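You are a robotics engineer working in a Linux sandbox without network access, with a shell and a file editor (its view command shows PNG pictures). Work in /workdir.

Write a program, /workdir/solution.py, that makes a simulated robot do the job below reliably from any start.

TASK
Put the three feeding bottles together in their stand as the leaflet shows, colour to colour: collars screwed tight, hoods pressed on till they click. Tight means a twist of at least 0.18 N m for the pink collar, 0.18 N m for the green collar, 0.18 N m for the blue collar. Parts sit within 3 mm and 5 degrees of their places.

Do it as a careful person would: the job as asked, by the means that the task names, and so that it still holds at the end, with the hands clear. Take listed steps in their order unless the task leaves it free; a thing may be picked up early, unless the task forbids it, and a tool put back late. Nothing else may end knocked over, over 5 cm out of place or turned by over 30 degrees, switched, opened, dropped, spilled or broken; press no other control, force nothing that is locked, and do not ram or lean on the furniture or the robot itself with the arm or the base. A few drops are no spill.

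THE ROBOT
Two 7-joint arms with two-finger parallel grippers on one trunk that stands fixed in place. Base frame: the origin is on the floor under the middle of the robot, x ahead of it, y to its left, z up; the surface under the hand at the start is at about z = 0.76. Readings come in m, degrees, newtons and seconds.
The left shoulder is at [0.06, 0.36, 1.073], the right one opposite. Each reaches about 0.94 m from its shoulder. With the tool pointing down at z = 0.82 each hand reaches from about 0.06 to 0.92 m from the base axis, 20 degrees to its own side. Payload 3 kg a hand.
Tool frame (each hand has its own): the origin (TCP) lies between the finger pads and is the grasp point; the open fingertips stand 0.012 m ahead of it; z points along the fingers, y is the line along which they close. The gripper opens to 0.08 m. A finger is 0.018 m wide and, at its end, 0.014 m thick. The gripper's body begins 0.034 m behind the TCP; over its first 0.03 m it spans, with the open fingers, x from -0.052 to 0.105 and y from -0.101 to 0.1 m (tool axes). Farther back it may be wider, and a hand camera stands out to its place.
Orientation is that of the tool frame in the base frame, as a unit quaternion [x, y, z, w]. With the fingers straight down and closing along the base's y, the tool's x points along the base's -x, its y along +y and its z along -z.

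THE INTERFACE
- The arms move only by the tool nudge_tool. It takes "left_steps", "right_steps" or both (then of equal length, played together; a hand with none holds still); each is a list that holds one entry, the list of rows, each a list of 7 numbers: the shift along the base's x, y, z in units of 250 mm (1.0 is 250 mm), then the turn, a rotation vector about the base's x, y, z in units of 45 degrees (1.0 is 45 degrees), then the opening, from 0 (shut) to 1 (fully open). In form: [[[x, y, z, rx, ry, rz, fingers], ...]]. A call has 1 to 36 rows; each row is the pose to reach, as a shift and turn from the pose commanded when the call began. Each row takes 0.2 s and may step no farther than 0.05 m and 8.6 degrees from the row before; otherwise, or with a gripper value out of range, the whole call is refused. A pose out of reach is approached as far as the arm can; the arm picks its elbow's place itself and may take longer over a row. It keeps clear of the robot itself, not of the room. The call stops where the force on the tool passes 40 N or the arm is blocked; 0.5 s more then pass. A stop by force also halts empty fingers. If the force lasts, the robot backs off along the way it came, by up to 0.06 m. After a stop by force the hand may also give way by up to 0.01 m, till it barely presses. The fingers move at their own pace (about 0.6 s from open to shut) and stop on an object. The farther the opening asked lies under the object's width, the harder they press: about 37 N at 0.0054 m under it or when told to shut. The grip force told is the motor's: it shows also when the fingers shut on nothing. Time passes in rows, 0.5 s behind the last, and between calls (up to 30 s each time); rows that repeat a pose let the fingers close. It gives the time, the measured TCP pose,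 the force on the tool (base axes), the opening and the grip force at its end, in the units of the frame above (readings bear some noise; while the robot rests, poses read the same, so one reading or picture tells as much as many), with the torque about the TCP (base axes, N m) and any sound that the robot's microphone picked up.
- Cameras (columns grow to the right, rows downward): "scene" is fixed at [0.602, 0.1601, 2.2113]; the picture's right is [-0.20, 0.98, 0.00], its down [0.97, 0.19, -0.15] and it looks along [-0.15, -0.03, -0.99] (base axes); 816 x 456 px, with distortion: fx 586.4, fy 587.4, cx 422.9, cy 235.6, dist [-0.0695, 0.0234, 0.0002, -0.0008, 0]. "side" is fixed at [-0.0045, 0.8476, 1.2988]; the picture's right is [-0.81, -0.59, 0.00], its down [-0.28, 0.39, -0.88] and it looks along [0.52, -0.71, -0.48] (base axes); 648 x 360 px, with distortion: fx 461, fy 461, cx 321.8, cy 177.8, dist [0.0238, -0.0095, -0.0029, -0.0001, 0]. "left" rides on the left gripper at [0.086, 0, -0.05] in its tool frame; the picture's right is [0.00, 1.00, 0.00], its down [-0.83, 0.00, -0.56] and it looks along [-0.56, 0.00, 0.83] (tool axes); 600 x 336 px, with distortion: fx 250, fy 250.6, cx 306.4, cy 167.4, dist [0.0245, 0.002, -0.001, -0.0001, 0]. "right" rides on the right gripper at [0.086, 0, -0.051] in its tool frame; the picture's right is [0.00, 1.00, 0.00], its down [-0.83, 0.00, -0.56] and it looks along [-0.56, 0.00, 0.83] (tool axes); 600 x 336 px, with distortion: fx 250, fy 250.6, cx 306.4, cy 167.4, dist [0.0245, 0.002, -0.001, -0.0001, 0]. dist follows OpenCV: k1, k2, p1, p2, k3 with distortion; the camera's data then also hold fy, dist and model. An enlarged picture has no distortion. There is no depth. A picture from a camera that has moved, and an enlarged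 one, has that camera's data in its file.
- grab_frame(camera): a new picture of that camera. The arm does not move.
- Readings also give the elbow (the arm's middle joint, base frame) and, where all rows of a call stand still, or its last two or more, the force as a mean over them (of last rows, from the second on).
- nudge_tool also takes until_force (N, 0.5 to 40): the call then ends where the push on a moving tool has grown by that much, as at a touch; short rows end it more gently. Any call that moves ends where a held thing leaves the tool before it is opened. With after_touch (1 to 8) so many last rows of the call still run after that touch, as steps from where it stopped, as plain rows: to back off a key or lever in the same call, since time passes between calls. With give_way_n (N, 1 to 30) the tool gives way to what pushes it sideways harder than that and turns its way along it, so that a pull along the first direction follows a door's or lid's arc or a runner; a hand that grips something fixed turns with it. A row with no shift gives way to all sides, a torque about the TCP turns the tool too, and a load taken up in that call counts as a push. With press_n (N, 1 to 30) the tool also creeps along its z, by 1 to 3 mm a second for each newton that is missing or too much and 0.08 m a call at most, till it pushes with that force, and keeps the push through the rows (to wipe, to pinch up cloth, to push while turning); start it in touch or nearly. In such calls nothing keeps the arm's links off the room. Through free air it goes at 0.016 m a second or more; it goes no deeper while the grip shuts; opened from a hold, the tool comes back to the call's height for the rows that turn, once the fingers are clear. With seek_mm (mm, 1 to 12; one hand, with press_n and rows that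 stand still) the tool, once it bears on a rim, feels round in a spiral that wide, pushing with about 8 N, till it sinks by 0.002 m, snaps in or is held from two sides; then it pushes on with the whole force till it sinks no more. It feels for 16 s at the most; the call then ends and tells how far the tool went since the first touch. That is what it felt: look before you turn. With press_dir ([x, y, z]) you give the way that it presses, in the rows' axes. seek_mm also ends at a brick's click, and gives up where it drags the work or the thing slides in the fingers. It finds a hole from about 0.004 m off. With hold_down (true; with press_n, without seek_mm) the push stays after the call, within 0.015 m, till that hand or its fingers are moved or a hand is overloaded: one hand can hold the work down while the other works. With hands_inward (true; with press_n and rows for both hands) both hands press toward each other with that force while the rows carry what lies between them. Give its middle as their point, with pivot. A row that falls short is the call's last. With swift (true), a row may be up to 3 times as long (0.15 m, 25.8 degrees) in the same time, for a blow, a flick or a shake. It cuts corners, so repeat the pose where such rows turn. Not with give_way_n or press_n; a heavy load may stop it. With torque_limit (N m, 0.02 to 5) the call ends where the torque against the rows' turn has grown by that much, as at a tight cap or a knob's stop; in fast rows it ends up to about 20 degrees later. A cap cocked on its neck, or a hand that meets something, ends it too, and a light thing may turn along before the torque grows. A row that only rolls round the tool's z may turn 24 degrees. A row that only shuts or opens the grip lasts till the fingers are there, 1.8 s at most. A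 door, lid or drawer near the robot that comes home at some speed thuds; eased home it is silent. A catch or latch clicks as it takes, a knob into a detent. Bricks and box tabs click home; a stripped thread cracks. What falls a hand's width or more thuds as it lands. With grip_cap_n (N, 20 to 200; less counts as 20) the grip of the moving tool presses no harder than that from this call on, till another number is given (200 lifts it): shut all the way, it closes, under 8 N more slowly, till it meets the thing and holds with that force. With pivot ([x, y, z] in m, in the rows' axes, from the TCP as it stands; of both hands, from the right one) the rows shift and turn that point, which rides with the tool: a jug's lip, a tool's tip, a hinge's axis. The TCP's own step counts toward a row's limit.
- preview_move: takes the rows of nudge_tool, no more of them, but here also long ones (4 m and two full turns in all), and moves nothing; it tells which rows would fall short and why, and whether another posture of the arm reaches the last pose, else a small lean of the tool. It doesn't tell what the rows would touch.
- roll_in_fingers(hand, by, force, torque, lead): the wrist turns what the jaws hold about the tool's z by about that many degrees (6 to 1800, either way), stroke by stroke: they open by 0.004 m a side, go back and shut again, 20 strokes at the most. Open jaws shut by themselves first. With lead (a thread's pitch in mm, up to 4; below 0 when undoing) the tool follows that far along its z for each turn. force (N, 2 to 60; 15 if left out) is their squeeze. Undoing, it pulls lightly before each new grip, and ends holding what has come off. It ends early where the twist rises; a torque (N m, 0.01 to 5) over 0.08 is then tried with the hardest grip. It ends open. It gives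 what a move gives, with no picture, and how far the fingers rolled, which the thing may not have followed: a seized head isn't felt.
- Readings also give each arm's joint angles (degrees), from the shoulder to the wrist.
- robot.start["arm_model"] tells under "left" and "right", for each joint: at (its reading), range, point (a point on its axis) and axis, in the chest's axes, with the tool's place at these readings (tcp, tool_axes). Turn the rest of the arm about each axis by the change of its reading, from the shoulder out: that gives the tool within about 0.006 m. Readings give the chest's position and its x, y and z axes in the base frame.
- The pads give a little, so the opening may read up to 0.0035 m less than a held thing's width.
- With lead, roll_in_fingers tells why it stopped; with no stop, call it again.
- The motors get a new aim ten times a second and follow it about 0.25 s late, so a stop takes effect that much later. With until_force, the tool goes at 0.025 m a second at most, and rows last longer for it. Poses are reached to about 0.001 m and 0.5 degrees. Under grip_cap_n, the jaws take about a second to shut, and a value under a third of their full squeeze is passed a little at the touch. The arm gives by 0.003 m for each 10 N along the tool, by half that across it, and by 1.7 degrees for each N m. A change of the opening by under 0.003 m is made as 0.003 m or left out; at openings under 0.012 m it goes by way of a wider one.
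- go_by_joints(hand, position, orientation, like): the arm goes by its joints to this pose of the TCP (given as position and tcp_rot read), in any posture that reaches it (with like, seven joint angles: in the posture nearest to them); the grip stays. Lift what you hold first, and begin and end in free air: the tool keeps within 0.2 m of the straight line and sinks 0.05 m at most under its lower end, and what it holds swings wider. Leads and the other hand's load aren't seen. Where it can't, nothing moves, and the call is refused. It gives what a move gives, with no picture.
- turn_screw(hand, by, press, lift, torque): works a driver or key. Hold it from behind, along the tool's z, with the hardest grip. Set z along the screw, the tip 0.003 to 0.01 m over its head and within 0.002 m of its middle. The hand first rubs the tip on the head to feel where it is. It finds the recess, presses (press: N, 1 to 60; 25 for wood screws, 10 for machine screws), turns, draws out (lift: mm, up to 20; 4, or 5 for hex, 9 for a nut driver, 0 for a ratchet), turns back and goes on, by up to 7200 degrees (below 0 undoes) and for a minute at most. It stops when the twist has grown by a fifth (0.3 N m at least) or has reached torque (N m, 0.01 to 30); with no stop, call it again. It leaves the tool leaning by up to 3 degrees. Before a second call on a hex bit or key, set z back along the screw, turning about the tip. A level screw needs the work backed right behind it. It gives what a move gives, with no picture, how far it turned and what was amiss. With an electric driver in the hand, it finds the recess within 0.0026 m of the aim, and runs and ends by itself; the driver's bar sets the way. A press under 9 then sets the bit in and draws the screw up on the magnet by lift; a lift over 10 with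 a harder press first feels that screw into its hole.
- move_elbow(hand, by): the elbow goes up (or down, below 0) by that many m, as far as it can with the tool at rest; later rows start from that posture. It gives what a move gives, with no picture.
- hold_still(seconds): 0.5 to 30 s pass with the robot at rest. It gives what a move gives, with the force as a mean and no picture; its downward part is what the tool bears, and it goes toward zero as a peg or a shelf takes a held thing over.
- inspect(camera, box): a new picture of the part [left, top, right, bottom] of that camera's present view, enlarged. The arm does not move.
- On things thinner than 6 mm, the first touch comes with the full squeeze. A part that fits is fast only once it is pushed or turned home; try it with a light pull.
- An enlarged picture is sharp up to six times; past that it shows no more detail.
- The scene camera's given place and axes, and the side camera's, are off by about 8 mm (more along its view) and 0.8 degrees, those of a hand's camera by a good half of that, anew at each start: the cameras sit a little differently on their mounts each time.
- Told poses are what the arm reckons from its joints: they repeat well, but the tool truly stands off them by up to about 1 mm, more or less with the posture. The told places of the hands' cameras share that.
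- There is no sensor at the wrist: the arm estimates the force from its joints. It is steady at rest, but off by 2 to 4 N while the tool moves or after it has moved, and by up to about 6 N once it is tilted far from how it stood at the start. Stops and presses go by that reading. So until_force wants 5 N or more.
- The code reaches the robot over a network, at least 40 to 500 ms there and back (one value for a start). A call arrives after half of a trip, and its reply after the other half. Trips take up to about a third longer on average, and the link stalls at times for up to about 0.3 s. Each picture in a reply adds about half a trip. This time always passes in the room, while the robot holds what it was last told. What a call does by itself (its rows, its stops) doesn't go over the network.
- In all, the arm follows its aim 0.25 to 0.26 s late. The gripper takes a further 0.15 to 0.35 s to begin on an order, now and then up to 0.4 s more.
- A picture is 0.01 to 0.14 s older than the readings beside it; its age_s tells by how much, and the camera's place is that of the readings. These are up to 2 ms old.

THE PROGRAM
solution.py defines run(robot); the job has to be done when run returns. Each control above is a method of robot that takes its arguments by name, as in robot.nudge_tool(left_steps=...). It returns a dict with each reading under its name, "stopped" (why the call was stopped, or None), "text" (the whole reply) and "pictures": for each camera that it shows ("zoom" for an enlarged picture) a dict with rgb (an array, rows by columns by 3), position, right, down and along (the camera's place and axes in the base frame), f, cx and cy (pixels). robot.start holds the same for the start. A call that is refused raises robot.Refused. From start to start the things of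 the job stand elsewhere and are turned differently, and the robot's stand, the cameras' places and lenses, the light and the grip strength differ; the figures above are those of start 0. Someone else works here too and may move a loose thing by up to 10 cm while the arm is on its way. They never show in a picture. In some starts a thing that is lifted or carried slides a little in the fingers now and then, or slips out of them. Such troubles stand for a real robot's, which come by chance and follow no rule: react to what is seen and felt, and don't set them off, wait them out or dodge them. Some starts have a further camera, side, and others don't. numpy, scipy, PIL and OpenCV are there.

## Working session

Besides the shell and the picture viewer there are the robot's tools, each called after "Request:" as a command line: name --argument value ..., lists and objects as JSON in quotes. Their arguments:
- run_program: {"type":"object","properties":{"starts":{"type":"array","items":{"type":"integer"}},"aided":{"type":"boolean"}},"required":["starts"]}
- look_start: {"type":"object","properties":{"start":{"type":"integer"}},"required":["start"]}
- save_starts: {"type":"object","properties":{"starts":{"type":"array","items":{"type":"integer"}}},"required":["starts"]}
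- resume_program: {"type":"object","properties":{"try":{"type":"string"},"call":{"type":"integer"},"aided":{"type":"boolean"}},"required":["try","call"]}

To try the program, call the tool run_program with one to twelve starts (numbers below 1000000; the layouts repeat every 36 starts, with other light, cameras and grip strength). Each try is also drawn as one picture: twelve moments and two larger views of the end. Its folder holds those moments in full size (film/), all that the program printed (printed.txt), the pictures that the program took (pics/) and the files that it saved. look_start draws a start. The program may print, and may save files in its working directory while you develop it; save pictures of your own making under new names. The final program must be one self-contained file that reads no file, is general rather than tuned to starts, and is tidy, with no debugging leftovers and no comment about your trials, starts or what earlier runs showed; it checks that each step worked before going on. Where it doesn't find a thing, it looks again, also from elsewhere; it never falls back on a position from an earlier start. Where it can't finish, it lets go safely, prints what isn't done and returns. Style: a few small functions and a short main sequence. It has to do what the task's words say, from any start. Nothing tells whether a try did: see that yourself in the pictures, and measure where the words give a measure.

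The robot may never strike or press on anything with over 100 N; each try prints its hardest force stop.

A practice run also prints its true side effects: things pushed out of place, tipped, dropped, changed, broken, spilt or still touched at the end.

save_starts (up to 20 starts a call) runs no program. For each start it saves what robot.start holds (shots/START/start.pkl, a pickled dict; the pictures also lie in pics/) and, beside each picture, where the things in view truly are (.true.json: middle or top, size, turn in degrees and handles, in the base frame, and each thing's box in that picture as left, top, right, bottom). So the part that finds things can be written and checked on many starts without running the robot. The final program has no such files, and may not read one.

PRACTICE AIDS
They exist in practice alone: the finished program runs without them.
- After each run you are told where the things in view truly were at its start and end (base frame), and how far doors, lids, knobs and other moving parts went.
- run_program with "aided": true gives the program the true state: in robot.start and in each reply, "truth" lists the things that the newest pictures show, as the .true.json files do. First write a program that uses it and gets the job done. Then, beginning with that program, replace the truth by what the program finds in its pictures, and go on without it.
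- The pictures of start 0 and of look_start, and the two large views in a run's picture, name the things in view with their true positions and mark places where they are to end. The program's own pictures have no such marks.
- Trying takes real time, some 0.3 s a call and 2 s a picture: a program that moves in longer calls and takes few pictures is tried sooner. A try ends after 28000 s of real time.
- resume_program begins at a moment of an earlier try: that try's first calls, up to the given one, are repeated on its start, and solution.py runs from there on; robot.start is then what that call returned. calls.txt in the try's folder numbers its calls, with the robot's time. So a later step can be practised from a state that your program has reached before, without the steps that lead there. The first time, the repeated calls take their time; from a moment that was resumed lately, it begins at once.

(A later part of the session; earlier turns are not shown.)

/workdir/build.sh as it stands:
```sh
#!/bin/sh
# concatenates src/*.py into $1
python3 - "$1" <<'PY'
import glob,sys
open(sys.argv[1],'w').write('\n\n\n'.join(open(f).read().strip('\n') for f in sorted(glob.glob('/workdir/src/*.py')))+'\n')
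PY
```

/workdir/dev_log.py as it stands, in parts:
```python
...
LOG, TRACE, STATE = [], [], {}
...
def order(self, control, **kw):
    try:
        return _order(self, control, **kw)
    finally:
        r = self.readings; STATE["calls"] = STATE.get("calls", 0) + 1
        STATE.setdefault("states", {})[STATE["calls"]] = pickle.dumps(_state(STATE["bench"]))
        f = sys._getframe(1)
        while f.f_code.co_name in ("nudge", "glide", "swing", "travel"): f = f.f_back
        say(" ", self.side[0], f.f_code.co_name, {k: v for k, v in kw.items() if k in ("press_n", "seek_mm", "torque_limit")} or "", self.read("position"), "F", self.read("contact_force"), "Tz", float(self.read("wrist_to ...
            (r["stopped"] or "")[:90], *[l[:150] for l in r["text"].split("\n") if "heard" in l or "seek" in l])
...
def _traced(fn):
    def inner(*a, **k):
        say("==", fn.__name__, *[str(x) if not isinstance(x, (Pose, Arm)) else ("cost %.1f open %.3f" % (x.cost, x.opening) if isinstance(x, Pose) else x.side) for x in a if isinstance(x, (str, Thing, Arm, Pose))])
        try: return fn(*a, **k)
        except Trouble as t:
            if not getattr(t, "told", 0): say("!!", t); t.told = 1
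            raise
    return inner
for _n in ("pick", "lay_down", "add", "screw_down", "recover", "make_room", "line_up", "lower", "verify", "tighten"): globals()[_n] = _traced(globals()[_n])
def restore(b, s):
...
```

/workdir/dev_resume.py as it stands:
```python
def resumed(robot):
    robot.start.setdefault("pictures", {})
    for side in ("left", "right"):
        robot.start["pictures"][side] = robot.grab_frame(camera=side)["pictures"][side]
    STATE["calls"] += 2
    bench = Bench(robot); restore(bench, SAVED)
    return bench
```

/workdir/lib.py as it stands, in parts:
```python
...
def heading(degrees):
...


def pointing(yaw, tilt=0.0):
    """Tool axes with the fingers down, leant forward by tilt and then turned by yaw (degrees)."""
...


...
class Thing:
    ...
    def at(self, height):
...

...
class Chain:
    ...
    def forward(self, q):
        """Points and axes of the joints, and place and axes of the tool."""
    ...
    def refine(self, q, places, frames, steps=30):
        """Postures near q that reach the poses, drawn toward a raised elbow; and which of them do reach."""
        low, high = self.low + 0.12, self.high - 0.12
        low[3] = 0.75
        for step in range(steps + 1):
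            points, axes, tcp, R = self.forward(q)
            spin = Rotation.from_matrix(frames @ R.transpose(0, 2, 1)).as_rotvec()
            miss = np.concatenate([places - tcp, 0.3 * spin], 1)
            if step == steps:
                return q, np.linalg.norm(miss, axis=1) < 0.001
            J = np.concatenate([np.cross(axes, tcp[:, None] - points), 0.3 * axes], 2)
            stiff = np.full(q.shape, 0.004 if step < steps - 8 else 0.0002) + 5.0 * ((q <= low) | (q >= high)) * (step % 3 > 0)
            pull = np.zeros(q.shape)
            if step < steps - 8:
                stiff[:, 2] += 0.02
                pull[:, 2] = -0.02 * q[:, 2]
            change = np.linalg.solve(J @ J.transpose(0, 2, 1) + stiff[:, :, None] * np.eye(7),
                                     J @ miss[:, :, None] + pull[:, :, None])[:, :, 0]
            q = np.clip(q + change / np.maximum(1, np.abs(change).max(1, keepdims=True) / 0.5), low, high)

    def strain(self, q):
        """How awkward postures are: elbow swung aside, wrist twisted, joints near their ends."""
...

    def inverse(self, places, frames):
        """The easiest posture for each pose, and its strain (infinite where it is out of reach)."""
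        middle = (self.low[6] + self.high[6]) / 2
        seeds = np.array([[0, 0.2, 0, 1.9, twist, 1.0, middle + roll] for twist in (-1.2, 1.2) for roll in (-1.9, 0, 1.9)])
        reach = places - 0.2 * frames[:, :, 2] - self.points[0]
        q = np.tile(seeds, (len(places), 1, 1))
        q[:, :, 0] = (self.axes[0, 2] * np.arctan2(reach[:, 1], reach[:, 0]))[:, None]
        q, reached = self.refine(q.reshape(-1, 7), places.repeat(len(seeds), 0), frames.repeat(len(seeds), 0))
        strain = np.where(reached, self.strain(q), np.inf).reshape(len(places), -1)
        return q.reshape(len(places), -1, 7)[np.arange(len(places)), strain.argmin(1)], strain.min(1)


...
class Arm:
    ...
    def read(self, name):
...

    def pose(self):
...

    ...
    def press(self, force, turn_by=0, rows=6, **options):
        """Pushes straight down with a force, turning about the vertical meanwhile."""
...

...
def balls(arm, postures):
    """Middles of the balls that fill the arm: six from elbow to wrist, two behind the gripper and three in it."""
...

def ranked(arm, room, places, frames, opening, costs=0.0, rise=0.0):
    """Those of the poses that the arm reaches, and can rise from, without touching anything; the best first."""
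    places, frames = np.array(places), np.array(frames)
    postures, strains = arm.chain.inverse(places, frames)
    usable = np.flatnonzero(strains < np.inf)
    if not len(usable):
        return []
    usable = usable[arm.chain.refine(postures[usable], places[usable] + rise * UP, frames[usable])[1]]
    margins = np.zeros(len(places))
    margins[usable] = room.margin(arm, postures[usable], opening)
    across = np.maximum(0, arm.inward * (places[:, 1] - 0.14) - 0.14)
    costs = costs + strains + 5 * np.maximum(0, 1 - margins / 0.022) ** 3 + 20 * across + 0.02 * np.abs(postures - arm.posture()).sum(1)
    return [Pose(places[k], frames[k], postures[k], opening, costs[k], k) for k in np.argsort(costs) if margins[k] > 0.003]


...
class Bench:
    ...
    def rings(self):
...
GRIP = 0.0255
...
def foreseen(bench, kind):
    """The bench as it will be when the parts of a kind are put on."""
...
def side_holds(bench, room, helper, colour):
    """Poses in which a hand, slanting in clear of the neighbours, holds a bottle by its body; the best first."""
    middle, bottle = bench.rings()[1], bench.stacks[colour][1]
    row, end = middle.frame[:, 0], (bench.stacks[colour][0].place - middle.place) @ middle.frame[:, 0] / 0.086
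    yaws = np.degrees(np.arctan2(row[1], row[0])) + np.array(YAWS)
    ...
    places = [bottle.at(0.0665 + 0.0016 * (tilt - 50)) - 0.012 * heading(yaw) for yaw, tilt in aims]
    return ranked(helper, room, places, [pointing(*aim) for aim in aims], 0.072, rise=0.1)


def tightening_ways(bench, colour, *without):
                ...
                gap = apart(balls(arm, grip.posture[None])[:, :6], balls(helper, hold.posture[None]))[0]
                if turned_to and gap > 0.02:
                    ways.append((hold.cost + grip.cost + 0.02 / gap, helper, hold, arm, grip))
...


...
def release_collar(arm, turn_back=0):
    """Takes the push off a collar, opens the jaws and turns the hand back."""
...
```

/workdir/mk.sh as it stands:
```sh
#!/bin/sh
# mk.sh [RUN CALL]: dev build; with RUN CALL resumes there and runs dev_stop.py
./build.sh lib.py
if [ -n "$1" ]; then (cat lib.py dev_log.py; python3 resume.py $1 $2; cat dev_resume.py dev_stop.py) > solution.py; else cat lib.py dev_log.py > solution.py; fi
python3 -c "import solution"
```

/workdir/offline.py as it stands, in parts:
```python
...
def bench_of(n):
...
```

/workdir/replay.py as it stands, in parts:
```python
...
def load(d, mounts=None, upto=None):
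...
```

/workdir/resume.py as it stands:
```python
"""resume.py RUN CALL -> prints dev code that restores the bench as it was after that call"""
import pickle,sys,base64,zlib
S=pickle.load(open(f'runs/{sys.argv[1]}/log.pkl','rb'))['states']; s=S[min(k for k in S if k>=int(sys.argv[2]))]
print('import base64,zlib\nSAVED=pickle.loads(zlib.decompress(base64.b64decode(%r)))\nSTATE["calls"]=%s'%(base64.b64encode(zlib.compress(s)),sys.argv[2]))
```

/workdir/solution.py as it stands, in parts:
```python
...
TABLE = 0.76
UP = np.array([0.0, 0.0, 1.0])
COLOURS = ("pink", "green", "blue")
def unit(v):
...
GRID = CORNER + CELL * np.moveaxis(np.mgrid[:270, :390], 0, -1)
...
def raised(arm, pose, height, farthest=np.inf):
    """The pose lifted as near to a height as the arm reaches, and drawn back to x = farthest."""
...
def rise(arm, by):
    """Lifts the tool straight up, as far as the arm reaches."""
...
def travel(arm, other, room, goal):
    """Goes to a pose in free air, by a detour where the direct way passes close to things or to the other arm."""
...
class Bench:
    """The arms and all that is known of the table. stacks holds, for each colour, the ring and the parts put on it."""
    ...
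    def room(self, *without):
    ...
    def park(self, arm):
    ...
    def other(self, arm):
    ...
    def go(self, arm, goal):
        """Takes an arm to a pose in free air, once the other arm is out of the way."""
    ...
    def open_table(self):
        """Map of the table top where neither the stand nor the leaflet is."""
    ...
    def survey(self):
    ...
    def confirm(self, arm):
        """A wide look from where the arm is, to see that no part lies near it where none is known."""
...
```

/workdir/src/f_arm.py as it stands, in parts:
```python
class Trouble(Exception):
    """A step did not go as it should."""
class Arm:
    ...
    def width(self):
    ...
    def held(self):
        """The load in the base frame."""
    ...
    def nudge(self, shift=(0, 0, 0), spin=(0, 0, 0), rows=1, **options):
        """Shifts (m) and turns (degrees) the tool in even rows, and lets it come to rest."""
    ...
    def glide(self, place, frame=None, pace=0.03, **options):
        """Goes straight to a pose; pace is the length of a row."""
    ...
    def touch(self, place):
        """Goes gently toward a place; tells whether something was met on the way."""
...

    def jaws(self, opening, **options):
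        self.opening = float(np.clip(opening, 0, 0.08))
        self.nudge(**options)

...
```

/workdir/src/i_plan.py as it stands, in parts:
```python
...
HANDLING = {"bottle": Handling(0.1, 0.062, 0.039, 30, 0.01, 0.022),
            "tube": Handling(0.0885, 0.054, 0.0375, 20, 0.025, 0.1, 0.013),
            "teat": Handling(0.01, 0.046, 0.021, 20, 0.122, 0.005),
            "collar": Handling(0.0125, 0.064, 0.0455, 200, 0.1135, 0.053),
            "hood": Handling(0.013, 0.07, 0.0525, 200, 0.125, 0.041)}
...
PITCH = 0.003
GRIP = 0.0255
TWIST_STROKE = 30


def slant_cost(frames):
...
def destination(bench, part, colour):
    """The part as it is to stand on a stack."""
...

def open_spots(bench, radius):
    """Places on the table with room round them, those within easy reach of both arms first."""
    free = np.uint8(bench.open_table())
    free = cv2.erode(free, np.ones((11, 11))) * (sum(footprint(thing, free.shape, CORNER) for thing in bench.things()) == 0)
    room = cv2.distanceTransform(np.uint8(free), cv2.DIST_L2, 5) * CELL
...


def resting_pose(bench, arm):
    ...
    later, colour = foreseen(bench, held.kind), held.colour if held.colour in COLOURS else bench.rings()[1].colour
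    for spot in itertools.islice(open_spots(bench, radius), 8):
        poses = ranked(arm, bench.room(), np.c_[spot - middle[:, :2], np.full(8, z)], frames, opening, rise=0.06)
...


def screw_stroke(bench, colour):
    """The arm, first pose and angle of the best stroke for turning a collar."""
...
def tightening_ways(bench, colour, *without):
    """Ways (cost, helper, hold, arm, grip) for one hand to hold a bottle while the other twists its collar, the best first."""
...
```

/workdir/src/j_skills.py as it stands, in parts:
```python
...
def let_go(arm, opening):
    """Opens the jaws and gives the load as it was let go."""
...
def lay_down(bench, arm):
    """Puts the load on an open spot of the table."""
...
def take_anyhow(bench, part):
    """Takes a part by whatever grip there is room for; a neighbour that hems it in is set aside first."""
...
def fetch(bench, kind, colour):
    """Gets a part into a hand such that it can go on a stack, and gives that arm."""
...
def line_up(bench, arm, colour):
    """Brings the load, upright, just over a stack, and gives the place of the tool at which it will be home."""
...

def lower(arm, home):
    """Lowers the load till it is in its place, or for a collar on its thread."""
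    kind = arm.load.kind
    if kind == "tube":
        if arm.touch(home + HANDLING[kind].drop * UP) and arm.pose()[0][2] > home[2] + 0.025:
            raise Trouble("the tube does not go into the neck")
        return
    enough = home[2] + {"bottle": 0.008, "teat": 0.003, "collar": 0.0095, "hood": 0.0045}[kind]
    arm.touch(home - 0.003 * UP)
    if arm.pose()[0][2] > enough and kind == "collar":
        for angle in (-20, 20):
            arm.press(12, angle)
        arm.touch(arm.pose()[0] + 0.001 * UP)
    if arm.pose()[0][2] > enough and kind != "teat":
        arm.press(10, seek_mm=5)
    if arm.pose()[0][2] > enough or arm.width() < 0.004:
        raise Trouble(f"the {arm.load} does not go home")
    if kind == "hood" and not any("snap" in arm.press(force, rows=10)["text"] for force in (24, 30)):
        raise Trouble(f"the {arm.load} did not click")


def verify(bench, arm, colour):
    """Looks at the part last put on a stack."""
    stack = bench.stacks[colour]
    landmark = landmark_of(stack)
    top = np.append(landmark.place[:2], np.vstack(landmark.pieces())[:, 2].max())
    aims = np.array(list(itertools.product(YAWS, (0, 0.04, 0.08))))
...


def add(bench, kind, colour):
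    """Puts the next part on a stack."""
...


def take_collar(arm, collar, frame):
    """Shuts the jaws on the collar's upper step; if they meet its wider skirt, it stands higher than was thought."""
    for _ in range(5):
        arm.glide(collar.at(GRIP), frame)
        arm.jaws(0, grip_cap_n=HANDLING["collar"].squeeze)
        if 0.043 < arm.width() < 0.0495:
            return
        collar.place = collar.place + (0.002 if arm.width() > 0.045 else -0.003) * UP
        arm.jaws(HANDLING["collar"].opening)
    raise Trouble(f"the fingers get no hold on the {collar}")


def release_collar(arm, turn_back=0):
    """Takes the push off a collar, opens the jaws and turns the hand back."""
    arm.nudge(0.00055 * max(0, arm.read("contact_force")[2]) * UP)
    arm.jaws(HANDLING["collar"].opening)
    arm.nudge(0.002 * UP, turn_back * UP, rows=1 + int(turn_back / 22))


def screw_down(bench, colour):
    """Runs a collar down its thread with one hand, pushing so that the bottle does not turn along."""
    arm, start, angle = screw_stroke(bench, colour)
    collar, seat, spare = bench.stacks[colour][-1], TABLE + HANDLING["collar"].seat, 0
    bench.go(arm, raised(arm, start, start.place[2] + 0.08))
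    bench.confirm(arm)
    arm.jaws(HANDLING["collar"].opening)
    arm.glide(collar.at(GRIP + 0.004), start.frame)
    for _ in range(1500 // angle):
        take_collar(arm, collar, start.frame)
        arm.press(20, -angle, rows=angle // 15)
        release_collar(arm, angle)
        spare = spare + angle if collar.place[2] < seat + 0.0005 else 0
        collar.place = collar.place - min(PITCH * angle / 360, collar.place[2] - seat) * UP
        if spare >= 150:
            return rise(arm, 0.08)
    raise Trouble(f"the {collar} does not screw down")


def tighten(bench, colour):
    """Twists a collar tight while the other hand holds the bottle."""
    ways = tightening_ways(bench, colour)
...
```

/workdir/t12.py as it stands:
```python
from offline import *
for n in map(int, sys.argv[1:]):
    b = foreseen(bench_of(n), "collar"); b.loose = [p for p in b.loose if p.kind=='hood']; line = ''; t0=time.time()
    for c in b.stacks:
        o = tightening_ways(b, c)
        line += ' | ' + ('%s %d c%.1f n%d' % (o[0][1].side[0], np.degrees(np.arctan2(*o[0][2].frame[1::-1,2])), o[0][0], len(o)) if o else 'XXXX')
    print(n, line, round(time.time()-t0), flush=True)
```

View /workdir/runs/026_start1/film.png

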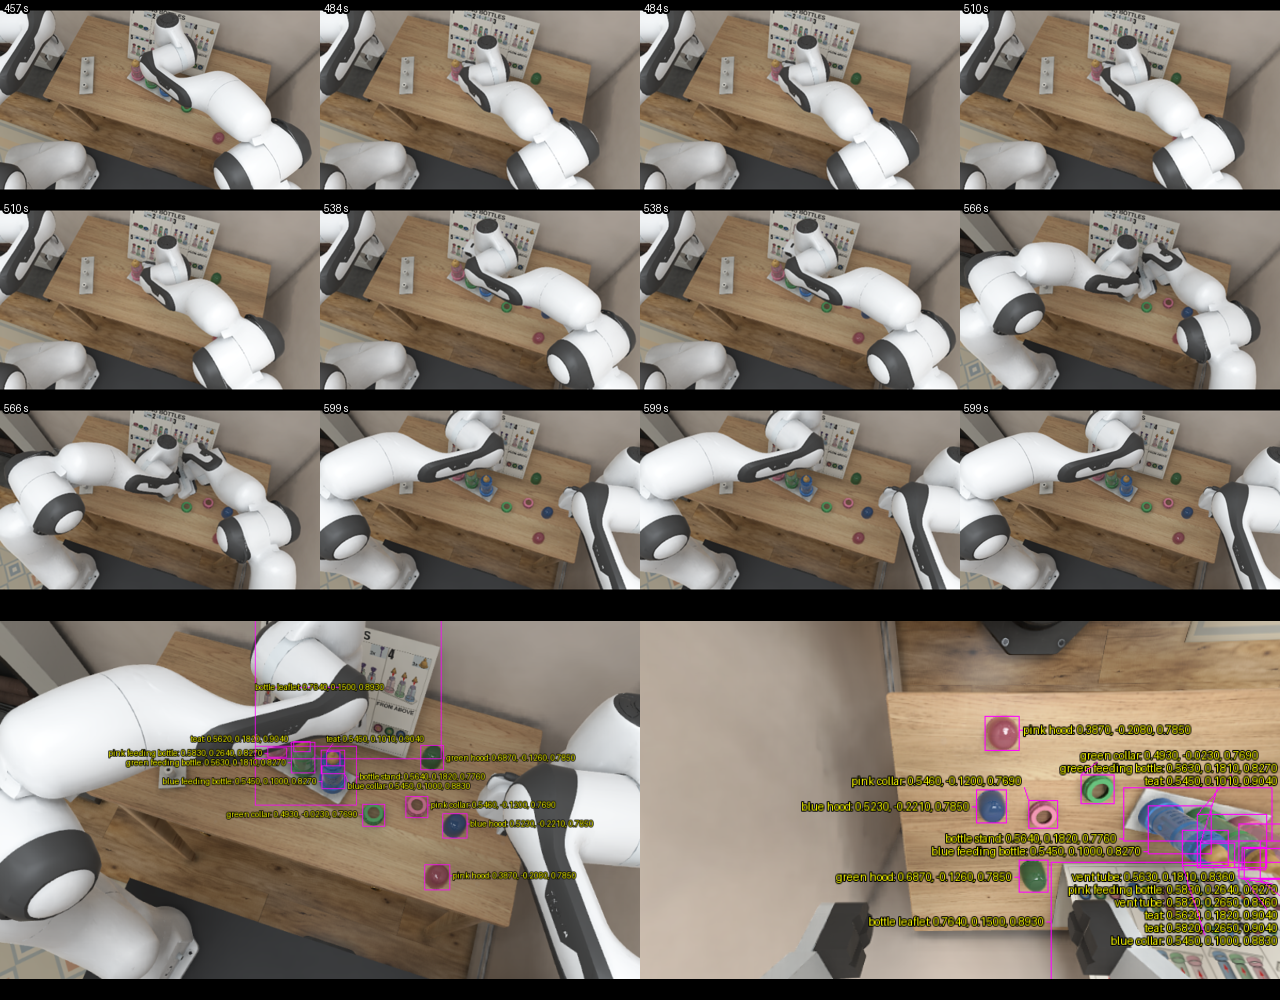

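```bash
cd /workdir
cat > dev_stop.py <<'EOF'
def dev_run(robot):
    bench = resumed(robot)
    arm, helper = bench.arms
    y0 = arm.pose()[1]
    def rel(tag):
        t = {x["name"]: x for x in robot.grab_frame(camera="right")["truth"]}
        c, b = t["blue collar"], t["blue feeding bottle"]
        key = [k for k in c if "turn" in k or "yaw" in k][0]
        print(tag, "hand %.1f rel %.1f bottle %.1f Tz %.2f %.2f Fz %.0f" % (Rotation.from_matrix(arm.pose()[1] @ y0.T).as_rotvec(degrees=True)[2], c[key] - b[key], b[key], arm.read("wrist_torque")[2], helper.read("wrist_torque")[2], arm.read("contact_force")[2]))
    rel("start")
    for force, steps in ((15, (-2, -2, -2)), (25, (0, -2, -2, 4, 4, 4, 4, 4, 4, -4, -4, -4, -4, -4, -4))):
        for a in steps:
            arm.press(force, a, rows=4); rel("P%d %+d" % (force, a))
    release_collar(arm); rel("free")
EOF
./mk.sh 026_start1 326
```

```text
(no output)
```

Request:
resume_program --try "026_start1" --call 326 --aided true

```text
start 1: the program ran to its end; ended at 612 s after 43 calls; force stops 0; side effects: wh fb bottle blue is still touched; picture: runs/027_start1/film.png
truly, at the start (base frame, m): bottle stand middle [0.564, 0.182, 0.776], turned -103.0 degrees; pink feeding bottle middle [0.448, 0.146, 0.817], turned 1.0 degrees; vent tube middle [0.396, 0.527, 0.771], turned 127.0 degrees; teat middle [0.458, -0.12, 0.782], turned -98.0 degrees; green feeding bottle middle [0.688, 0.489, 0.817], turned 128.0 degrees; vent tube middle [0.513, 0.572, 0.775], turned 31.0 degrees; teat middle [0.361, 0.172, 0.782], turned 155.0 degrees; blue feeding bottle middle [0.591, 0.378, 0.817], turned -34.0 degrees; vent tube middle [0.405, 0.255, 0.771], turned 70.0 degrees; teat middle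 [0.39, 0.052, 0.782], turned 167.0 degrees; pink collar middle [0.546, -0.12, 0.769], turned -36.0 degrees; pink hood middle [0.387, -0.208, 0.785], turned -92.0 degrees; green collar middle [0.493, -0.023, 0.769], turned -45.0 degrees; green hood middle [0.687, -0.126, 0.785], turned -28.0 degrees; blue collar middle [0.568, -0.336, 0.769], turned 109.0 degrees; blue hood middle [0.523, -0.221, 0.785], turned 105.0 degrees
truly, at the end (base frame, m): bottle stand middle [0.564, 0.182, 0.776], turned -103.0 degrees; pink feeding bottle middle [0.583, 0.264, 0.827], turned 16.0 degrees; vent tube middle [0.582, 0.265, 0.836], turned -40.0 degrees; teat middle [0.562, 0.182, 0.904], turned -86.0 degrees; green feeding bottle middle [0.563, 0.181, 0.827], turned 101.0 degrees; vent tube middle [0.563, 0.181, 0.836], turned -63.0 degrees; teat middle [0.582, 0.265, 0.904], turned 141.0 degrees; blue feeding bottle middle [0.542, 0.1, 0.827], turned -67.0 degrees; teat middle [0.541, 0.102, 0.904], turned 173.0 degrees; pink collar middle [0.546, -0.12, 0.769], turned -36.0 degrees; pink hood middle [0.387, -0.208, 0.785], turned -92.0 degrees; green collar middle [0.493, -0.023, 0.769], turned -45.0 degrees; green hood middle [0.687, -0.126, 0.785], turned -28.0 degrees; blue collar middle [0.542, 0.101, 0.884], turned -121.0 degrees; blue hood middle [0.523, -0.221, 0.785], turned 105.0 degrees; bottle leaflet middle [0.764, 0.15, 0.893], turned -90.0 degrees
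start hand 0.0 rel -50.0 bottle -62.0 Tz -0.10 0.27 Fz 15
P15 -2 hand -1.3 rel -49.0 bottle -64.0 Tz 0.20 -0.05 Fz 15
P15 -2 hand -3.3 rel -49.0 bottle -66.0 Tz 0.27 -0.12 Fz 16
P15 -2 hand -5.1 rel -50.0 bottle -67.0 Tz 0.34 -0.17 Fz 15
P25 +0 hand -5.5 rel -50.0 bottle -67.0 Tz 0.16 0.05 Fz 26
P25 -2 hand -7.5 rel -52.0 bottle -67.0 Tz 0.18 0.03 Fz 26
P25 -2 hand -9.1 rel -54.0 bottle -67.0 Tz 0.35 -0.16 Fz 25
P25 +4 hand -6.5 rel -52.0 bottle -66.0 Tz -0.22 0.59 Fz 25
P25 +4 hand -2.1 rel -48.0 bottle -66.0 Tz -0.06 0.42 Fz 25
P25 +4 hand 1.6 rel -44.0 bottle -66.0 Tz -0.08 0.39 Fz 25
P25 +4 hand 6.0 rel -40.0 bottle -66.0 Tz -0.05 0.19 Fz 26
P25 +4 hand 9.7 rel -36.0 bottle -66.0 Tz -0.07 0.22 Fz 24
P25 +4 hand 14.0 rel -32.0 bottle -66.0 Tz -0.09 0.08 Fz 25
P25 -4 hand 10.3 rel -34.0 bottle -67.0 Tz -0.05 -0.03 Fz 24
P25 -4 hand 6.2 rel -38.0 bottle -67.0 Tz 0.01 0.06 Fz 26
P25 -4 hand 2.1 rel -43.0 bottle -67.0 Tz 0.02 -0.02 Fz 26
P25 -4 hand -2.0 rel -47.0 bottle -67.0 Tz 0.03 -0.02 Fz 25
P25 -4 hand -5.6 rel -50.0 bottle -67.0 Tz 0.17 -0.04 Fz 25
P25 -4 hand -9.4 rel -54.0 bottle -67.0 Tz 0.46 -0.30 Fz 24
free hand -10.1 rel -54.0 bottle -67.0 Tz -0.06 0.36 Fz 2
real 154 sim 611.3
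```

```bash
cd /workdir
cat > t14.py <<'EOF'
from offline import *
rng=np.random.default_rng(0)
def manifold(ch,place,frame,n=400):
    q=rng.uniform(ch.low+.15,ch.high-.15,(n,7)); q[:,1]=abs(q[:,1])*.7; q[:,0]*=.6; q[:,2]*=.6
    P=np.tile(place,(n,1)); F=np.tile(frame,(n,1,1))
    for _ in range(6): q,ok=ch.refine(q,P,F,8)
    return q[ok]
for n,i in [(1,1),(14,1),(18,1),(13,1),(6,0)]:
    b = foreseen(bench_of(n), "collar"); c=list(b.stacks)[i]; bottle=b.stacks[c][1]; row=b.rings()[1].frame[:,0]
    yaw=np.degrees(np.arctan2(row[1],row[0]))+90
    if heading(yaw)[0]<0: yaw-=180
    print('layout',n,i,round(yaw),bottle.place[:2].round(2))
    for helper,arm in itertools.permutations(b.arms):
      for tilt in (45,50):
        Q=manifold(helper.chain,bottle.at(.0665)-.012*heading(yaw),pointing(yaw,tilt))
        S,st=arm.chain.inverse(b.stacks[c][-1].at(GRIP)[None],pointing(yaw+195)[None])
        if not len(Q) or st[0]==np.inf: print('  ',helper.side,tilt,len(Q),st); continue
        D=np.linalg.norm(balls(helper,Q)[:,:,None]-balls(arm,S)[0,:6],axis=3); g=D.min((1,2))-.12
        sc=helper.chain.strain(Q)+0.03/np.maximum(g,.001)
        for k in np.argsort(sc)[:1].tolist()+[helper.chain.strain(Q).argmin()]:
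            print('  ',helper.side[0],tilt,len(Q),np.degrees(Q[k]).round().astype(int).tolist(),'strain %.1f gap %d'%(helper.chain.strain(Q[k]),g[k]*1000),[int(x) for x in np.unravel_index(D[k].argmin(),D[k].shape)],'elbow',helper.chain.forward(Q[k:k+1])[0][0,3].round(2))
EOF
python3 t14.py
```

```text
layout 1 1 -13 [0.56 0.18]
   l 45 192 [-60, 56, 69, 141, -143, 43, 102] strain 2.2 gap 15 [6, 4] elbow [0.26 0.56 1.22]
   l 45 192 [95, 48, -63, 136, 150, 25, -104] strain 2.1 gap -60 [3, 3] elbow [0.11 0.09 1.25]
   l 50 196 [-66, 68, 71, 144, -152, 51, 98] strain 2.5 gap 36 [6, 4] elbow [0.26 0.6  1.17]
   l 50 196 [108, 73, -69, 140, 153, 37, -82] strain 2.4 gap -8 [3, 3] elbow [0.03 0.04 1.14]
   r 45 177 [90, 58, -45, 94, -16, 28, 92] strain 0.6 gap 17 [6, 5] elbow [ 0.12 -0.06  1.19]
   r 45 177 [81, 52, -34, 93, -34, 31, 103] strain 0.5 gap 3 [5, 4] elbow [ 0.15 -0.08  1.21]
   r 50 179 [97, 65, -53, 95, -7, 26, 90] strain 0.9 gap 39 [6, 5] elbow [ 0.09 -0.05  1.16]
   r 50 179 [89, 58, -44, 94, -28, 29, 103] strain 0.7 gap 20 [5, 4] elbow [ 0.12 -0.06  1.19]
layout 14 1 1 [0.48 0.1 ]
   l 45 352 [102, 43, -52, 154, 19, -26, 48] strain 1.3 gap 4 [6, 4] elbow [0.07 0.1  1.27]
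   l 45 352 [66, 17, -30, 141, -122, 22, -202] strain 1.2 gap -36 [5, 4] elbow [0.16 0.23 1.35]
   l 50 279 [126, 74, -62, 137, 133, 12, -39] strain 1.7 gap 26 [6, 4] elbow [-0.07  0.06  1.12]
   l 50 279 [52, 15, -14, 143, -124, 32, -201] strain 0.9 gap -30 [5, 4] elbow [0.18 0.25 1.36]
   r 45 294 [114, 57, -56, 128, 23, 0, 56] strain 1.0 gap 2 [6, 4] elbow [ 0.01 -0.07  1.21]
   r 45 294 [114, 57, -56, 128, 23, 0, 56] strain 1.0 gap 2 [6, 4] elbow [ 0.01 -0.07  1.21]
   r 50 276 [117, 63, -58, 128, 26, -1, 58] strain 1.0 gap 24 [6, 4] elbow [-0.02 -0.06  1.18]
   r 50 276 [117, 63, -58, 128, 26, -1, 58] strain 1.0 gap 24 [6, 4] elbow [-0.02 -0.06  1.18]
layout 18 1 6 [0.51 0.14]
   l 45 359 [97, 45, -55, 154, 10, -26, 55] strain 1.4 gap 2 [6, 4] elbow [0.09 0.1  1.26]
   l 45 359 [58, 17, -29, 140, -123, 22, -202] strain 1.1 gap -40 [5, 4] elbow [0.18 0.24 1.35]
   l 50 271 [120, 75, -63, 137, 134, 13, -40] strain 1.7 gap 24 [6, 4] elbow [-0.04  0.05  1.12]
   l 50 271 [47, 16, -15, 142, -125, 31, -201] strain 0.9 gap -35 [5, 4] elbow [0.19 0.26 1.36]
   r 45 187 [105, 57, -53, 119, 10, 0, 60] strain 0.9 gap 2 [6, 4] elbow [ 0.05 -0.06  1.21]
   r 45 187 [105, 57, -53, 119, 10, 0, 60] strain 0.9 gap 2 [6, 4] elbow [ 0.05 -0.06  1.21]
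   r 50 283 [110, 64, -55, 119, 25, -2, 53] strain 1.0 gap 24 [6, 4] elbow [ 0.02 -0.05  1.17]
   r 50 283 [110, 64, -55, 119, 25, -2, 53] strain 1.0 gap 24 [6, 4] elbow [ 0.02 -0.05  1.17]
layout 13 1 -3 [0.47 0.09]
   l 45 271 [122, 63, -62, 137, 136, 11, -53] strain 1.7 gap 6 [6, 4] elbow [-0.04  0.07  1.18]
   l 45 271 [57, 16, -21, 141, -126, 24, -202] strain 1.1 gap -31 [5, 4] elbow [0.17 0.24 1.36]
   l 50 236 [129, 76, -64, 139, 137, 16, -43] strain 1.8 gap 28 [6, 4] elbow [-0.08  0.07  1.11]
   l 50 236 [51, 15, -13, 143, -129, 31, -199] strain 0.9 gap -27 [5, 4] elbow [0.17 0.25 1.36]
   r 45 173 [115, 56, -58, 129, 12, 4, 68] strain 1.0 gap 3 [6, 4] elbow [ 0.   -0.07  1.21]
   r 45 173 [115, 56, -58, 129, 12, 4, 68] strain 1.0 gap 3 [6, 4] elbow [ 0.   -0.07  1.21]
   r 50 169 [120, 64, -60, 128, 23, 3, 64] strain 1.1 gap 24 [6, 4] elbow [-0.03 -0.06  1.17]
   r 50 169 [120, 64, -60, 128, 23, 3, 64] strain 1.1 gap 24 [6, 4] elbow [-0.03 -0.06  1.17]
layout 6 0 -21 [0.6  0.27]
   left 45 207 [inf]
   left 50 217 [inf]
   r 45 123 [66, 74, -20, 43, -30, 60, 97] strain 0.3 gap 19 [6, 5] elbow [ 0.22 -0.07  1.08]
   r 45 123 [64, 74, -14, 43, -36, 61, 99] strain 0.2 gap 16 [5, 4] elbow [ 0.22 -0.08  1.09]
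   r 50 115 [70, 76, -27, 43, -28, 60, 99] strain 0.4 gap 34 [5, 4] elbow [ 0.21 -0.07  1.08]
   r 50 115 [66, 75, -17, 43, -38, 62, 101] strain 0.3 gap 30 [5, 4] elbow [ 0.22 -0.07  1.08]
```

```bash
cd /workdir && python3 - <<'EOF'
p='src/e_chain.py'; s=open(p).read()
s=s.replace('''        """Postures near q that reach the poses, drawn toward a raised elbow; and which of them do reach."""
        low, high = self.low + 0.12, self.high - 0.12
        low[3] = 0.75
''','''        """Postures near q, with the elbow swung about as far aside, that reach the poses; and which of them do reach."""
        low, high, swivel = self.low + 0.12, self.high - 0.12, q[:, 2]
        low[3] = 0.68
''').replace("pull[:, 2] = -0.02 * q[:, 2]","pull[:, 2] = 0.02 * (swivel - q[:, 2])")
s=s.replace('''    def inverse(self, places, frames):
        """The easiest posture for each pose, and its strain (infinite where it is out of reach)."""''','''    def inverse(self, places, frames, swivel=0.0):
        """The easiest posture for each pose with the elbow about so far aside, and its strain (infinite if out of reach)."""''')
s=s.replace("[[0, 0.2, 0, 1.9, twist","[[0, 0.2 + 0.8 * abs(swivel), swivel, 1.9, twist").replace("reach[:, 0]))[:, None]\n","reach[:, 0]))[:, None] - swivel\n")
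open(p,'w').write(s)
p='src/g_room.py'; s=open(p).read()
s=s.replace("costs=0.0, rise=0.0):","costs=0.0, rise=0.0, swivel=0.0):").replace("arm.chain.inverse(places, frames)","arm.chain.inverse(places, frames, swivel)")
open(p,'w').write(s)
p='src/i_plan.py'; s=open(p).read()
s=s.replace("    return ranked(helper, room, places, [pointing(*aim) for aim in aims], 0.072, rise=0.1)","""    poses = [ranked(helper, room, places, [pointing(*aim) for aim in aims], 0.072, rise=0.1, swivel=swivel) for swivel in (0, -0.8, -1.1)]
    return sorted(sum(poses, []), key=lambda pose: pose.cost)""").replace("gap > 0.02","gap > 0.01")
open(p,'w').write(s)
EOF
./build.sh lib.py
sed -i "s/'%s %d c%.1f n%d' % (/'%s %d c%.1f n%d %s' % (/; s/o\[0\]\[0\], len(o))/o[0][0], len(o), np.degrees(o[0][2].posture).round().astype(int).tolist() if o[0][0]>1.5 else '')/" t12.py
(python3 t12.py $(seq 0 17) > /tmp/a.txt &  python3 t12.py $(seq 18 35) > /tmp/b.txt; wait); cat /tmp/a.txt /tmp/b.txt | tr -s ' ' | tr -d ,
```

```text
0 | l -112 c0.9 n57 | r 8 c1.6 n40 [103 67 -53 115 35 -9 40] | r 113 c0.8 n40 2
1 | r -13 c1.3 n18 | r -13 c1.8 n15 [91 59 -46 94 -24 28 100] | r 122 c0.7 n40 2
2 | l -116 c0.9 n34 | r 4 c1.8 n35 [106 73 -58 109 39 0 44] | r 139 c0.8 n35 2
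3 | l -144 c1.0 n30 | r 171 c0.8 n27 | r 141 c0.6 n40 2
4 | r 128 c0.6 n40 | r 173 c0.9 n30 | l -142 c0.8 n32 2
5 | l -120 c0.7 n51 | r 0 c1.9 n35 [119 70 -62 119 16 6 72] | r 135 c0.7 n40 2
6 | r -21 c1.6 n12 [60 75 0 41 -60 68 107] | r -21 c1.6 n15 [90 63 -46 85 -16 39 100] | r 129 c0.7 n40 2
7 | r 0 c1.5 n23 | r 0 c1.7 n24 [98 58 -50 103 -27 14 98] | r 75 c1.0 n45 2
8 | r -19 c1.4 n24 | r -4 c1.6 n20 [80 59 -48 99 -33 8 96] | l -4 c1.6 n67 [74 54 -36 119 36 -26 18] 2
9 | r 109 c0.7 n40 | r 3 c1.8 n35 [114 73 -61 113 29 3 57] | l -116 c0.7 n59 2
10 | l -81 c1.0 n40 | r 98 c0.8 n25 | r 98 c0.7 n30 2
11 | r 92 c0.9 n40 | r 2 c2.0 n30 [127 71 -63 122 23 7 69] | l -103 c0.6 n59 2
12 | l -107 c0.6 n70 | l -107 c0.8 n38 | r 103 c0.9 n33 2
13 | l -92 c0.7 n53 | r -2 c2.0 n30 [126 75 -62 126 45 6 51] | r 102 c0.8 n35 2
14 | l -104 c0.7 n64 | r 0 c1.9 n25 [124 74 -60 124 56 2 38] | r 0 c1.7 n70 [111 56 -47 135 62 -19 21] 2
15 | r 115 c0.7 n20 | r 115 c0.6 n20 | l -110 c0.7 n50 2
16 | l -92 c0.7 n52 | r -2 c2.0 n30 [125 72 -64 121 23 11 71] | r 132 c0.7 n35 2
17 | l -105 c1.0 n52 | r 14 c1.4 n45 | r 90 c1.0 n52 2
18 | r 126 c0.7 n40 | r 5 c1.9 n25 [116 74 -58 116 55 0 33] | l -114 c0.7 n62 2
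19 | r 119 c0.6 n40 | r 150 c0.6 n21 | r 150 c0.7 n28 2
20 | r -10 c1.4 n17 | r 4 c1.7 n40 [98 66 -58 105 -20 2 92] | r 124 c0.8 n40 2
21 | l -117 c0.7 n68 | r 3 c1.6 n55 [107 64 -50 122 63 -12 17] | r 123 c1.2 n75 2
22 | r -16 c1.4 n21 | r -16 c1.8 n15 [103 75 -63 97 10 27 83] | r 118 c0.7 n40 2
23 | l -121 c0.6 n57 | r 0 c2.0 n35 [132 74 -64 127 37 8 60] | r 134 c0.5 n40 2
24 | l -121 c0.6 n60 | r 0 c2.0 n30 [129 72 -64 125 25 8 69] | r 118 c0.6 n40 2
25 | l -102 c0.8 n60 | r -12 c2.0 n35 [127 71 -65 127 21 14 77] | r 138 c0.6 n40 2
26 | r -9 c1.2 n18 | r -9 c1.4 n20 | r 126 c0.9 n50 2
27 | r 0 c1.3 n28 | r -1 c1.5 n20 | r 59 c1.0 n50 2
28 | r 88 c1.0 n59 | r -1 c1.8 n35 [106 72 -60 112 24 3 60] | l -107 c0.9 n51 2
29 | l -118 c0.8 n51 | r 0 c1.9 n30 [115 74 -60 117 49 2 40] | r 120 c0.7 n40 2
30 | l -120 c0.6 n70 | r 0 c2.0 n30 [132 74 -62 129 48 5 50] | r 135 c0.6 n40 2
31 | l -118 c0.8 n57 | r 0 c1.8 n30 [112 73 -58 117 60 -1 28] | r 120 c0.7 n40 2
32 | l -88 c0.8 n50 | r 1 c1.9 n35 [121 73 -62 119 32 5 59] | r 92 c0.9 n30 2
33 | l -123 c0.7 n64 | r -2 c1.8 n50 [115 68 -56 128 55 -5 34] | r 117 c1.7 n35 [19 30 0 118 64 65 -145] 2
34 | l -120 c0.7 n51 | r 0 c1.9 n35 [119 70 -62 119 16 6 72] | r 135 c0.6 n40 2
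35 | l -132 c0.6 n47 | r 168 c0.7 n30 | r 138 c0.7 n40 2
```

```bash
cd /workdir && python3 - <<'EOF'
p='src/f_arm.py'; s=open(p).read()
s=s.replace('''    def jaws(self''','''    def relax(self):
        """Takes the push off after pressing."""
        self.nudge(0.00055 * max(0, self.read("contact_force")[2]) * UP)

    def jaws(self''')
open(p,'w').write(s)

p='src/j_skills.py'; s=open(p).read()
a=s.index("def lower(arm"); b=s.index("def verify(")
s=s[:a]+'''def lower(arm, home):
    """Lowers the load till it is in its place, or for a collar on its thread."""
    kind = arm.load.kind
    if kind == "tube":
        if arm.touch(home + HANDLING[kind].drop * UP) and arm.pose()[0][2] > home[2] + 0.025:
            raise Trouble("the tube does not go into the neck")
        return
    enough = home[2] + {"bottle": 0.008, "teat": 0.003, "collar": 0.0095, "hood": 0.0045}[kind]
    arm.touch(home - 0.003 * UP)
    if arm.pose()[0][2] > enough and kind == "collar":
        for angle in (-20, 20):
            arm.press(12, angle)
        arm.relax()
    if arm.pose()[0][2] > enough and kind != "teat":
        arm.press(10, seek_mm=5)
        arm.relax()
    if arm.pose()[0][2] > enough or arm.width() < 0.004:
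        raise Trouble(f"the {arm.load} does not go home")
    if kind == "hood":
        clicked = any("snap" in arm.press(force, rows=10)["text"] for force in (24, 30))
        arm.relax()
        if not clicked:
            raise Trouble(f"the {arm.load} did not click")


'''+s[b:]
a=s.index("def add(bench")
s=s[:a]+'''def add(bench, colour, kind):
    """Puts the next part on a stack."""
    if any(part.kind == kind for part in bench.stacks[colour]):
        return
    arm = fetch(bench, kind, colour)
    lower(arm, line_up(bench, arm, colour))
    part = let_go(arm, HANDLING[kind].opening)
    goal = destination(bench, part, colour)
    bench.stacks[colour].append(replace(goal, place=part.place) if kind == "collar" else goal)
    rise(arm, 0.08)
    if kind != "collar":
        verify(bench, arm, colour)
'''
open(p,'w').write(s)

open('src/k_screw.py','w').write('''def take_collar(arm, collar, frame):
    """Shuts the jaws on the collar's upper step; if they meet its wider skirt, it stands higher than was thought."""
    for _ in range(5):
        arm.glide(collar.at(GRIP), frame)
        arm.jaws(0, grip_cap_n=HANDLING["collar"].squeeze)
        if 0.043 < arm.width() < 0.0495:
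            return
        collar.place = collar.place + (0.002 if arm.width() > 0.045 else -0.003) * UP
        arm.jaws(HANDLING["collar"].opening)
    raise Trouble(f"the fingers get no hold on the {collar}")


def release_collar(arm, turn_back):
    arm.relax()
    arm.jaws(HANDLING["collar"].opening)
    arm.nudge(0.002 * UP, turn_back * UP, rows=1 + int(turn_back / 22))


def screw_on(bench, colour):
    """Puts a collar on and runs it down its thread with one hand, pushing so that the bottle does not turn along."""
    add(bench, colour, "collar")
    arm, start, angle = screw_stroke(bench, colour)
    collar, seat, spare = bench.stacks[colour][-1], TABLE + HANDLING["collar"].seat, 0
    bench.go(arm, raised(arm, start, start.place[2] + 0.08))
    bench.confirm(arm)
    arm.jaws(HANDLING["collar"].opening)
    arm.glide(collar.at(GRIP + 0.004), start.frame)
    for _ in range(1500 // angle):
        take_collar(arm, collar, start.frame)
        arm.press(24, -angle, rows=angle // 15)
        spare = spare + angle if collar.place[2] < seat + 0.001 else 0
        collar.place = collar.place - min(PITCH * angle / 360, collar.place[2] - seat) * UP
        release_collar(arm, angle if spare < 150 else 0)
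        if spare >= 150:
            rise(arm, 0.08)
            return verify(bench, arm, colour)
    raise Trouble(f"the {collar} does not screw down")


def clear_lane(bench, colour):
    """Sets aside a part that lies where a hand has to go to hold a bottle, and gives the best way to tighten its collar."""
    ways = tightening_ways(bench, colour)
    if not ways or ways[0][0] > 3:
        for part in sorted(bench.loose, key=lambda part: np.linalg.norm(part.place - bench.stacks[colour][0].place))[:2]:
            freed = tightening_ways(bench, colour, part)
            if freed and (not ways or freed[0][0] < ways[0][0] - 1):
                lay_down(bench, take_anyhow(bench, part))
                ways = tightening_ways(bench, colour)
    if not ways:
        raise Trouble(f"no hand can hold the {colour} bottle")
    return ways[0][1:]


def hold_bottle(bench, helper, hold, bottle):
    """Comes down beside a bottle, goes in and grips its body."""
    aside = replace(hold, place=hold.place - 0.025 * unit(hold.frame[:, 2] * [1, 1, 0]))
    helper.jaws(hold.opening)
    travel(helper, bench.other(helper), bench.room(), raised(helper, aside, hold.place[2] + 0.12))
    helper.glide(aside.place + 0.025 * UP, hold.frame)
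    for place in ((aside.place + hold.place) / 2, hold.place):
        if helper.glide(place, hold.frame, pace=0.005, until_force=12)["stopped"]:
            raise Trouble(f"the hand met something at the {bottle}")
    helper.jaws(0, grip_cap_n=200)
    if helper.width() < 0.045:
        raise Trouble(f"the fingers get no hold on the {bottle}")


def twist(arm, helper):
    """Turns the gripped collar till it resists, lets it go, and gives the twist that both arms felt (N m)."""
    arm.press(25, rows=4)
    if not arm.press(25, -TWIST_STROKE, rows=TWIST_STROKE // 2, torque_limit=0.45)["stopped"]:
        release_collar(arm, TWIST_STROKE)
        return 0.0
    arm.press(25, rows=4)
    arm.press(25, -3.5)
    loaded = arm.read("wrist_torque")[2] - helper.read("wrist_torque")[2]
    release_collar(arm, 0)
    return (loaded - arm.read("wrist_torque")[2] + helper.read("wrist_torque")[2]) / 2


def tighten(bench, colour):
    """Twists a collar tight while the other hand holds the bottle."""
    helper, hold, arm, grip = clear_lane(bench, colour)
    collar = bench.stacks[colour][-1]
    bench.go(arm, raised(arm, grip, grip.place[2] + 0.2))
    bench.confirm(arm)
    arm.jaws(grip.opening)
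    hold_bottle(bench, helper, hold, bench.stacks[colour][1])
    arm.glide(collar.at(GRIP + 0.03), grip.frame)
    for _ in range(25):
        take_collar(arm, collar, grip.frame)
        felt = twist(arm, helper)
        if felt > TIGHT:
            break
    rise(arm, 0.2)
    withdraw(helper)
    bench.park(helper)
    if felt <= TIGHT or collar.place[2] > TABLE + HANDLING["collar"].seat + 0.0025:
        raise Trouble(f"the {collar} does not get tight on its seat")
    print(f"The {collar} is tight at {felt:.2f} N m.")


def withdraw(arm):
    """Opens an empty hand and takes it up, and if it slants first back, out of the work."""
    if arm.opening == 0:
        arm.jaws(arm.width() + 0.018)
    place, frame = arm.pose()
    if place[2] < 1.0:
        arm.glide(place - 0.03 * frame[:, 2])
        rise(arm, 0.12)
''')
import os; os.rename('src/k_main.py','src/m_main.py')
open('src/m_main.py','w').write('''STEPS = [("bottle in its ring", add, "bottle"), ("vent tube", add, "tube"), ("teat", add, "teat"),
         ("collar", screw_on), ("tight collar", tighten), ("hood", add, "hood")]


def recover(bench):
    """Takes the hands up and out of the work, letting go of all but a load, and looks at the table anew."""
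    for arm in sorted(bench.arms, key=lambda arm: -arm.pose()[0][2]):
        if arm.width() < 0.004:
            arm.load = None
        if not arm.load:
            withdraw(arm)
        if arm.pose()[0][2] < 1.1:
            rise(arm, 1.1 - arm.pose()[0][2])
    bench.survey()


def persist(bench, step, *arguments):
    """Does a step, and after trouble looks again and tries anew; tells whether it got done."""
    for attempt in range(6):
        try:
            if attempt or not bench.stacks:
                recover(bench)
            step(bench, *arguments)
            return True
        except Trouble as trouble:
            print(f"Trouble: {trouble}.")
    return False


def retire(bench):
    """Puts down whatever is still held and takes both hands clear."""
    for arm in bench.arms:
        if arm.load:
            lay_down(bench, arm)
    for arm in sorted(bench.arms, key=lambda arm: -arm.pose()[0][2]):
        withdraw(arm)
    for arm in bench.arms:
        bench.park(arm)


def run(robot):
    bench, undone = Bench(robot), {}
    persist(bench, make_room)
    for (name, step, *arguments), colour in itertools.product(STEPS, COLOURS):
        if colour not in undone and not (bench.stacks and persist(bench, step, colour, *arguments)):
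            undone[colour] = name
    persist(bench, retire)
    for colour, name in undone.items():
        print(f"Not done: the {colour} bottle lacks its {name} and all that comes after.")
''')
p='src/i_plan.py'; s=open(p).read()
s=s.replace("TWIST_STROKE = 30\n","TWIST_STROKE = 30\nTIGHT = 0.35\n")
s=s.replace('''def open_spots(bench, radius):
    """Places on the table with room round them, those within easy reach of both arms first."""
    free = np.uint8(bench.open_table())
''','''def open_spots(bench, radius, keep_off):
    """Places on the table with room round them and so far from the stand's middle, those within easy reach of both arms first."""
    free = np.uint8(bench.open_table() & (np.linalg.norm(GRID - bench.rings()[1].place[:2], axis=2) > keep_off))
''').replace("open_spots(bench, radius), 8)","open_spots(bench, radius, 0.13 if held.kind == \"hood\" else 0), 8)")
open(p,'w').write(s)
s=open('dev_log.py').read()
s=s.replace('"screw_down"','"screw_on"').replace('"tighten"): globals()[_n] = _traced(globals()[_n])','"tighten", "hold_bottle"): globals()[_n] = _traced(globals()[_n])\nSTEPS = [(n, globals()[f.__name__], *a) for n, f, *a in STEPS]')
s=s.replace('''            raise
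    return inner''','''            raise
    inner.__name__ = fn.__name__
    return inner''')
s=s.replace('''"Tz", float(self.read("wrist_torque")[2]),''','''"Tz", float(self.read("wrist_torque")[2]), float(STATE["bench"].other(self).read("wrist_torque")[2]) if "press_n" in kw else "",''')
open('dev_log.py','w').write(s)
EOF
./mk.sh; grep -n "STEPS" solution.py
```

```text
1230:STEPS = [("bottle in its ring", add, "bottle"), ("vent tube", add, "tube"), ("teat", add, "teat"),
1273:    for (name, step, *arguments), colour in itertools.product(STEPS, COLOURS):
1330:STEPS = [(n, globals()[f.__name__], *a) for n, f, *a in STEPS]
```

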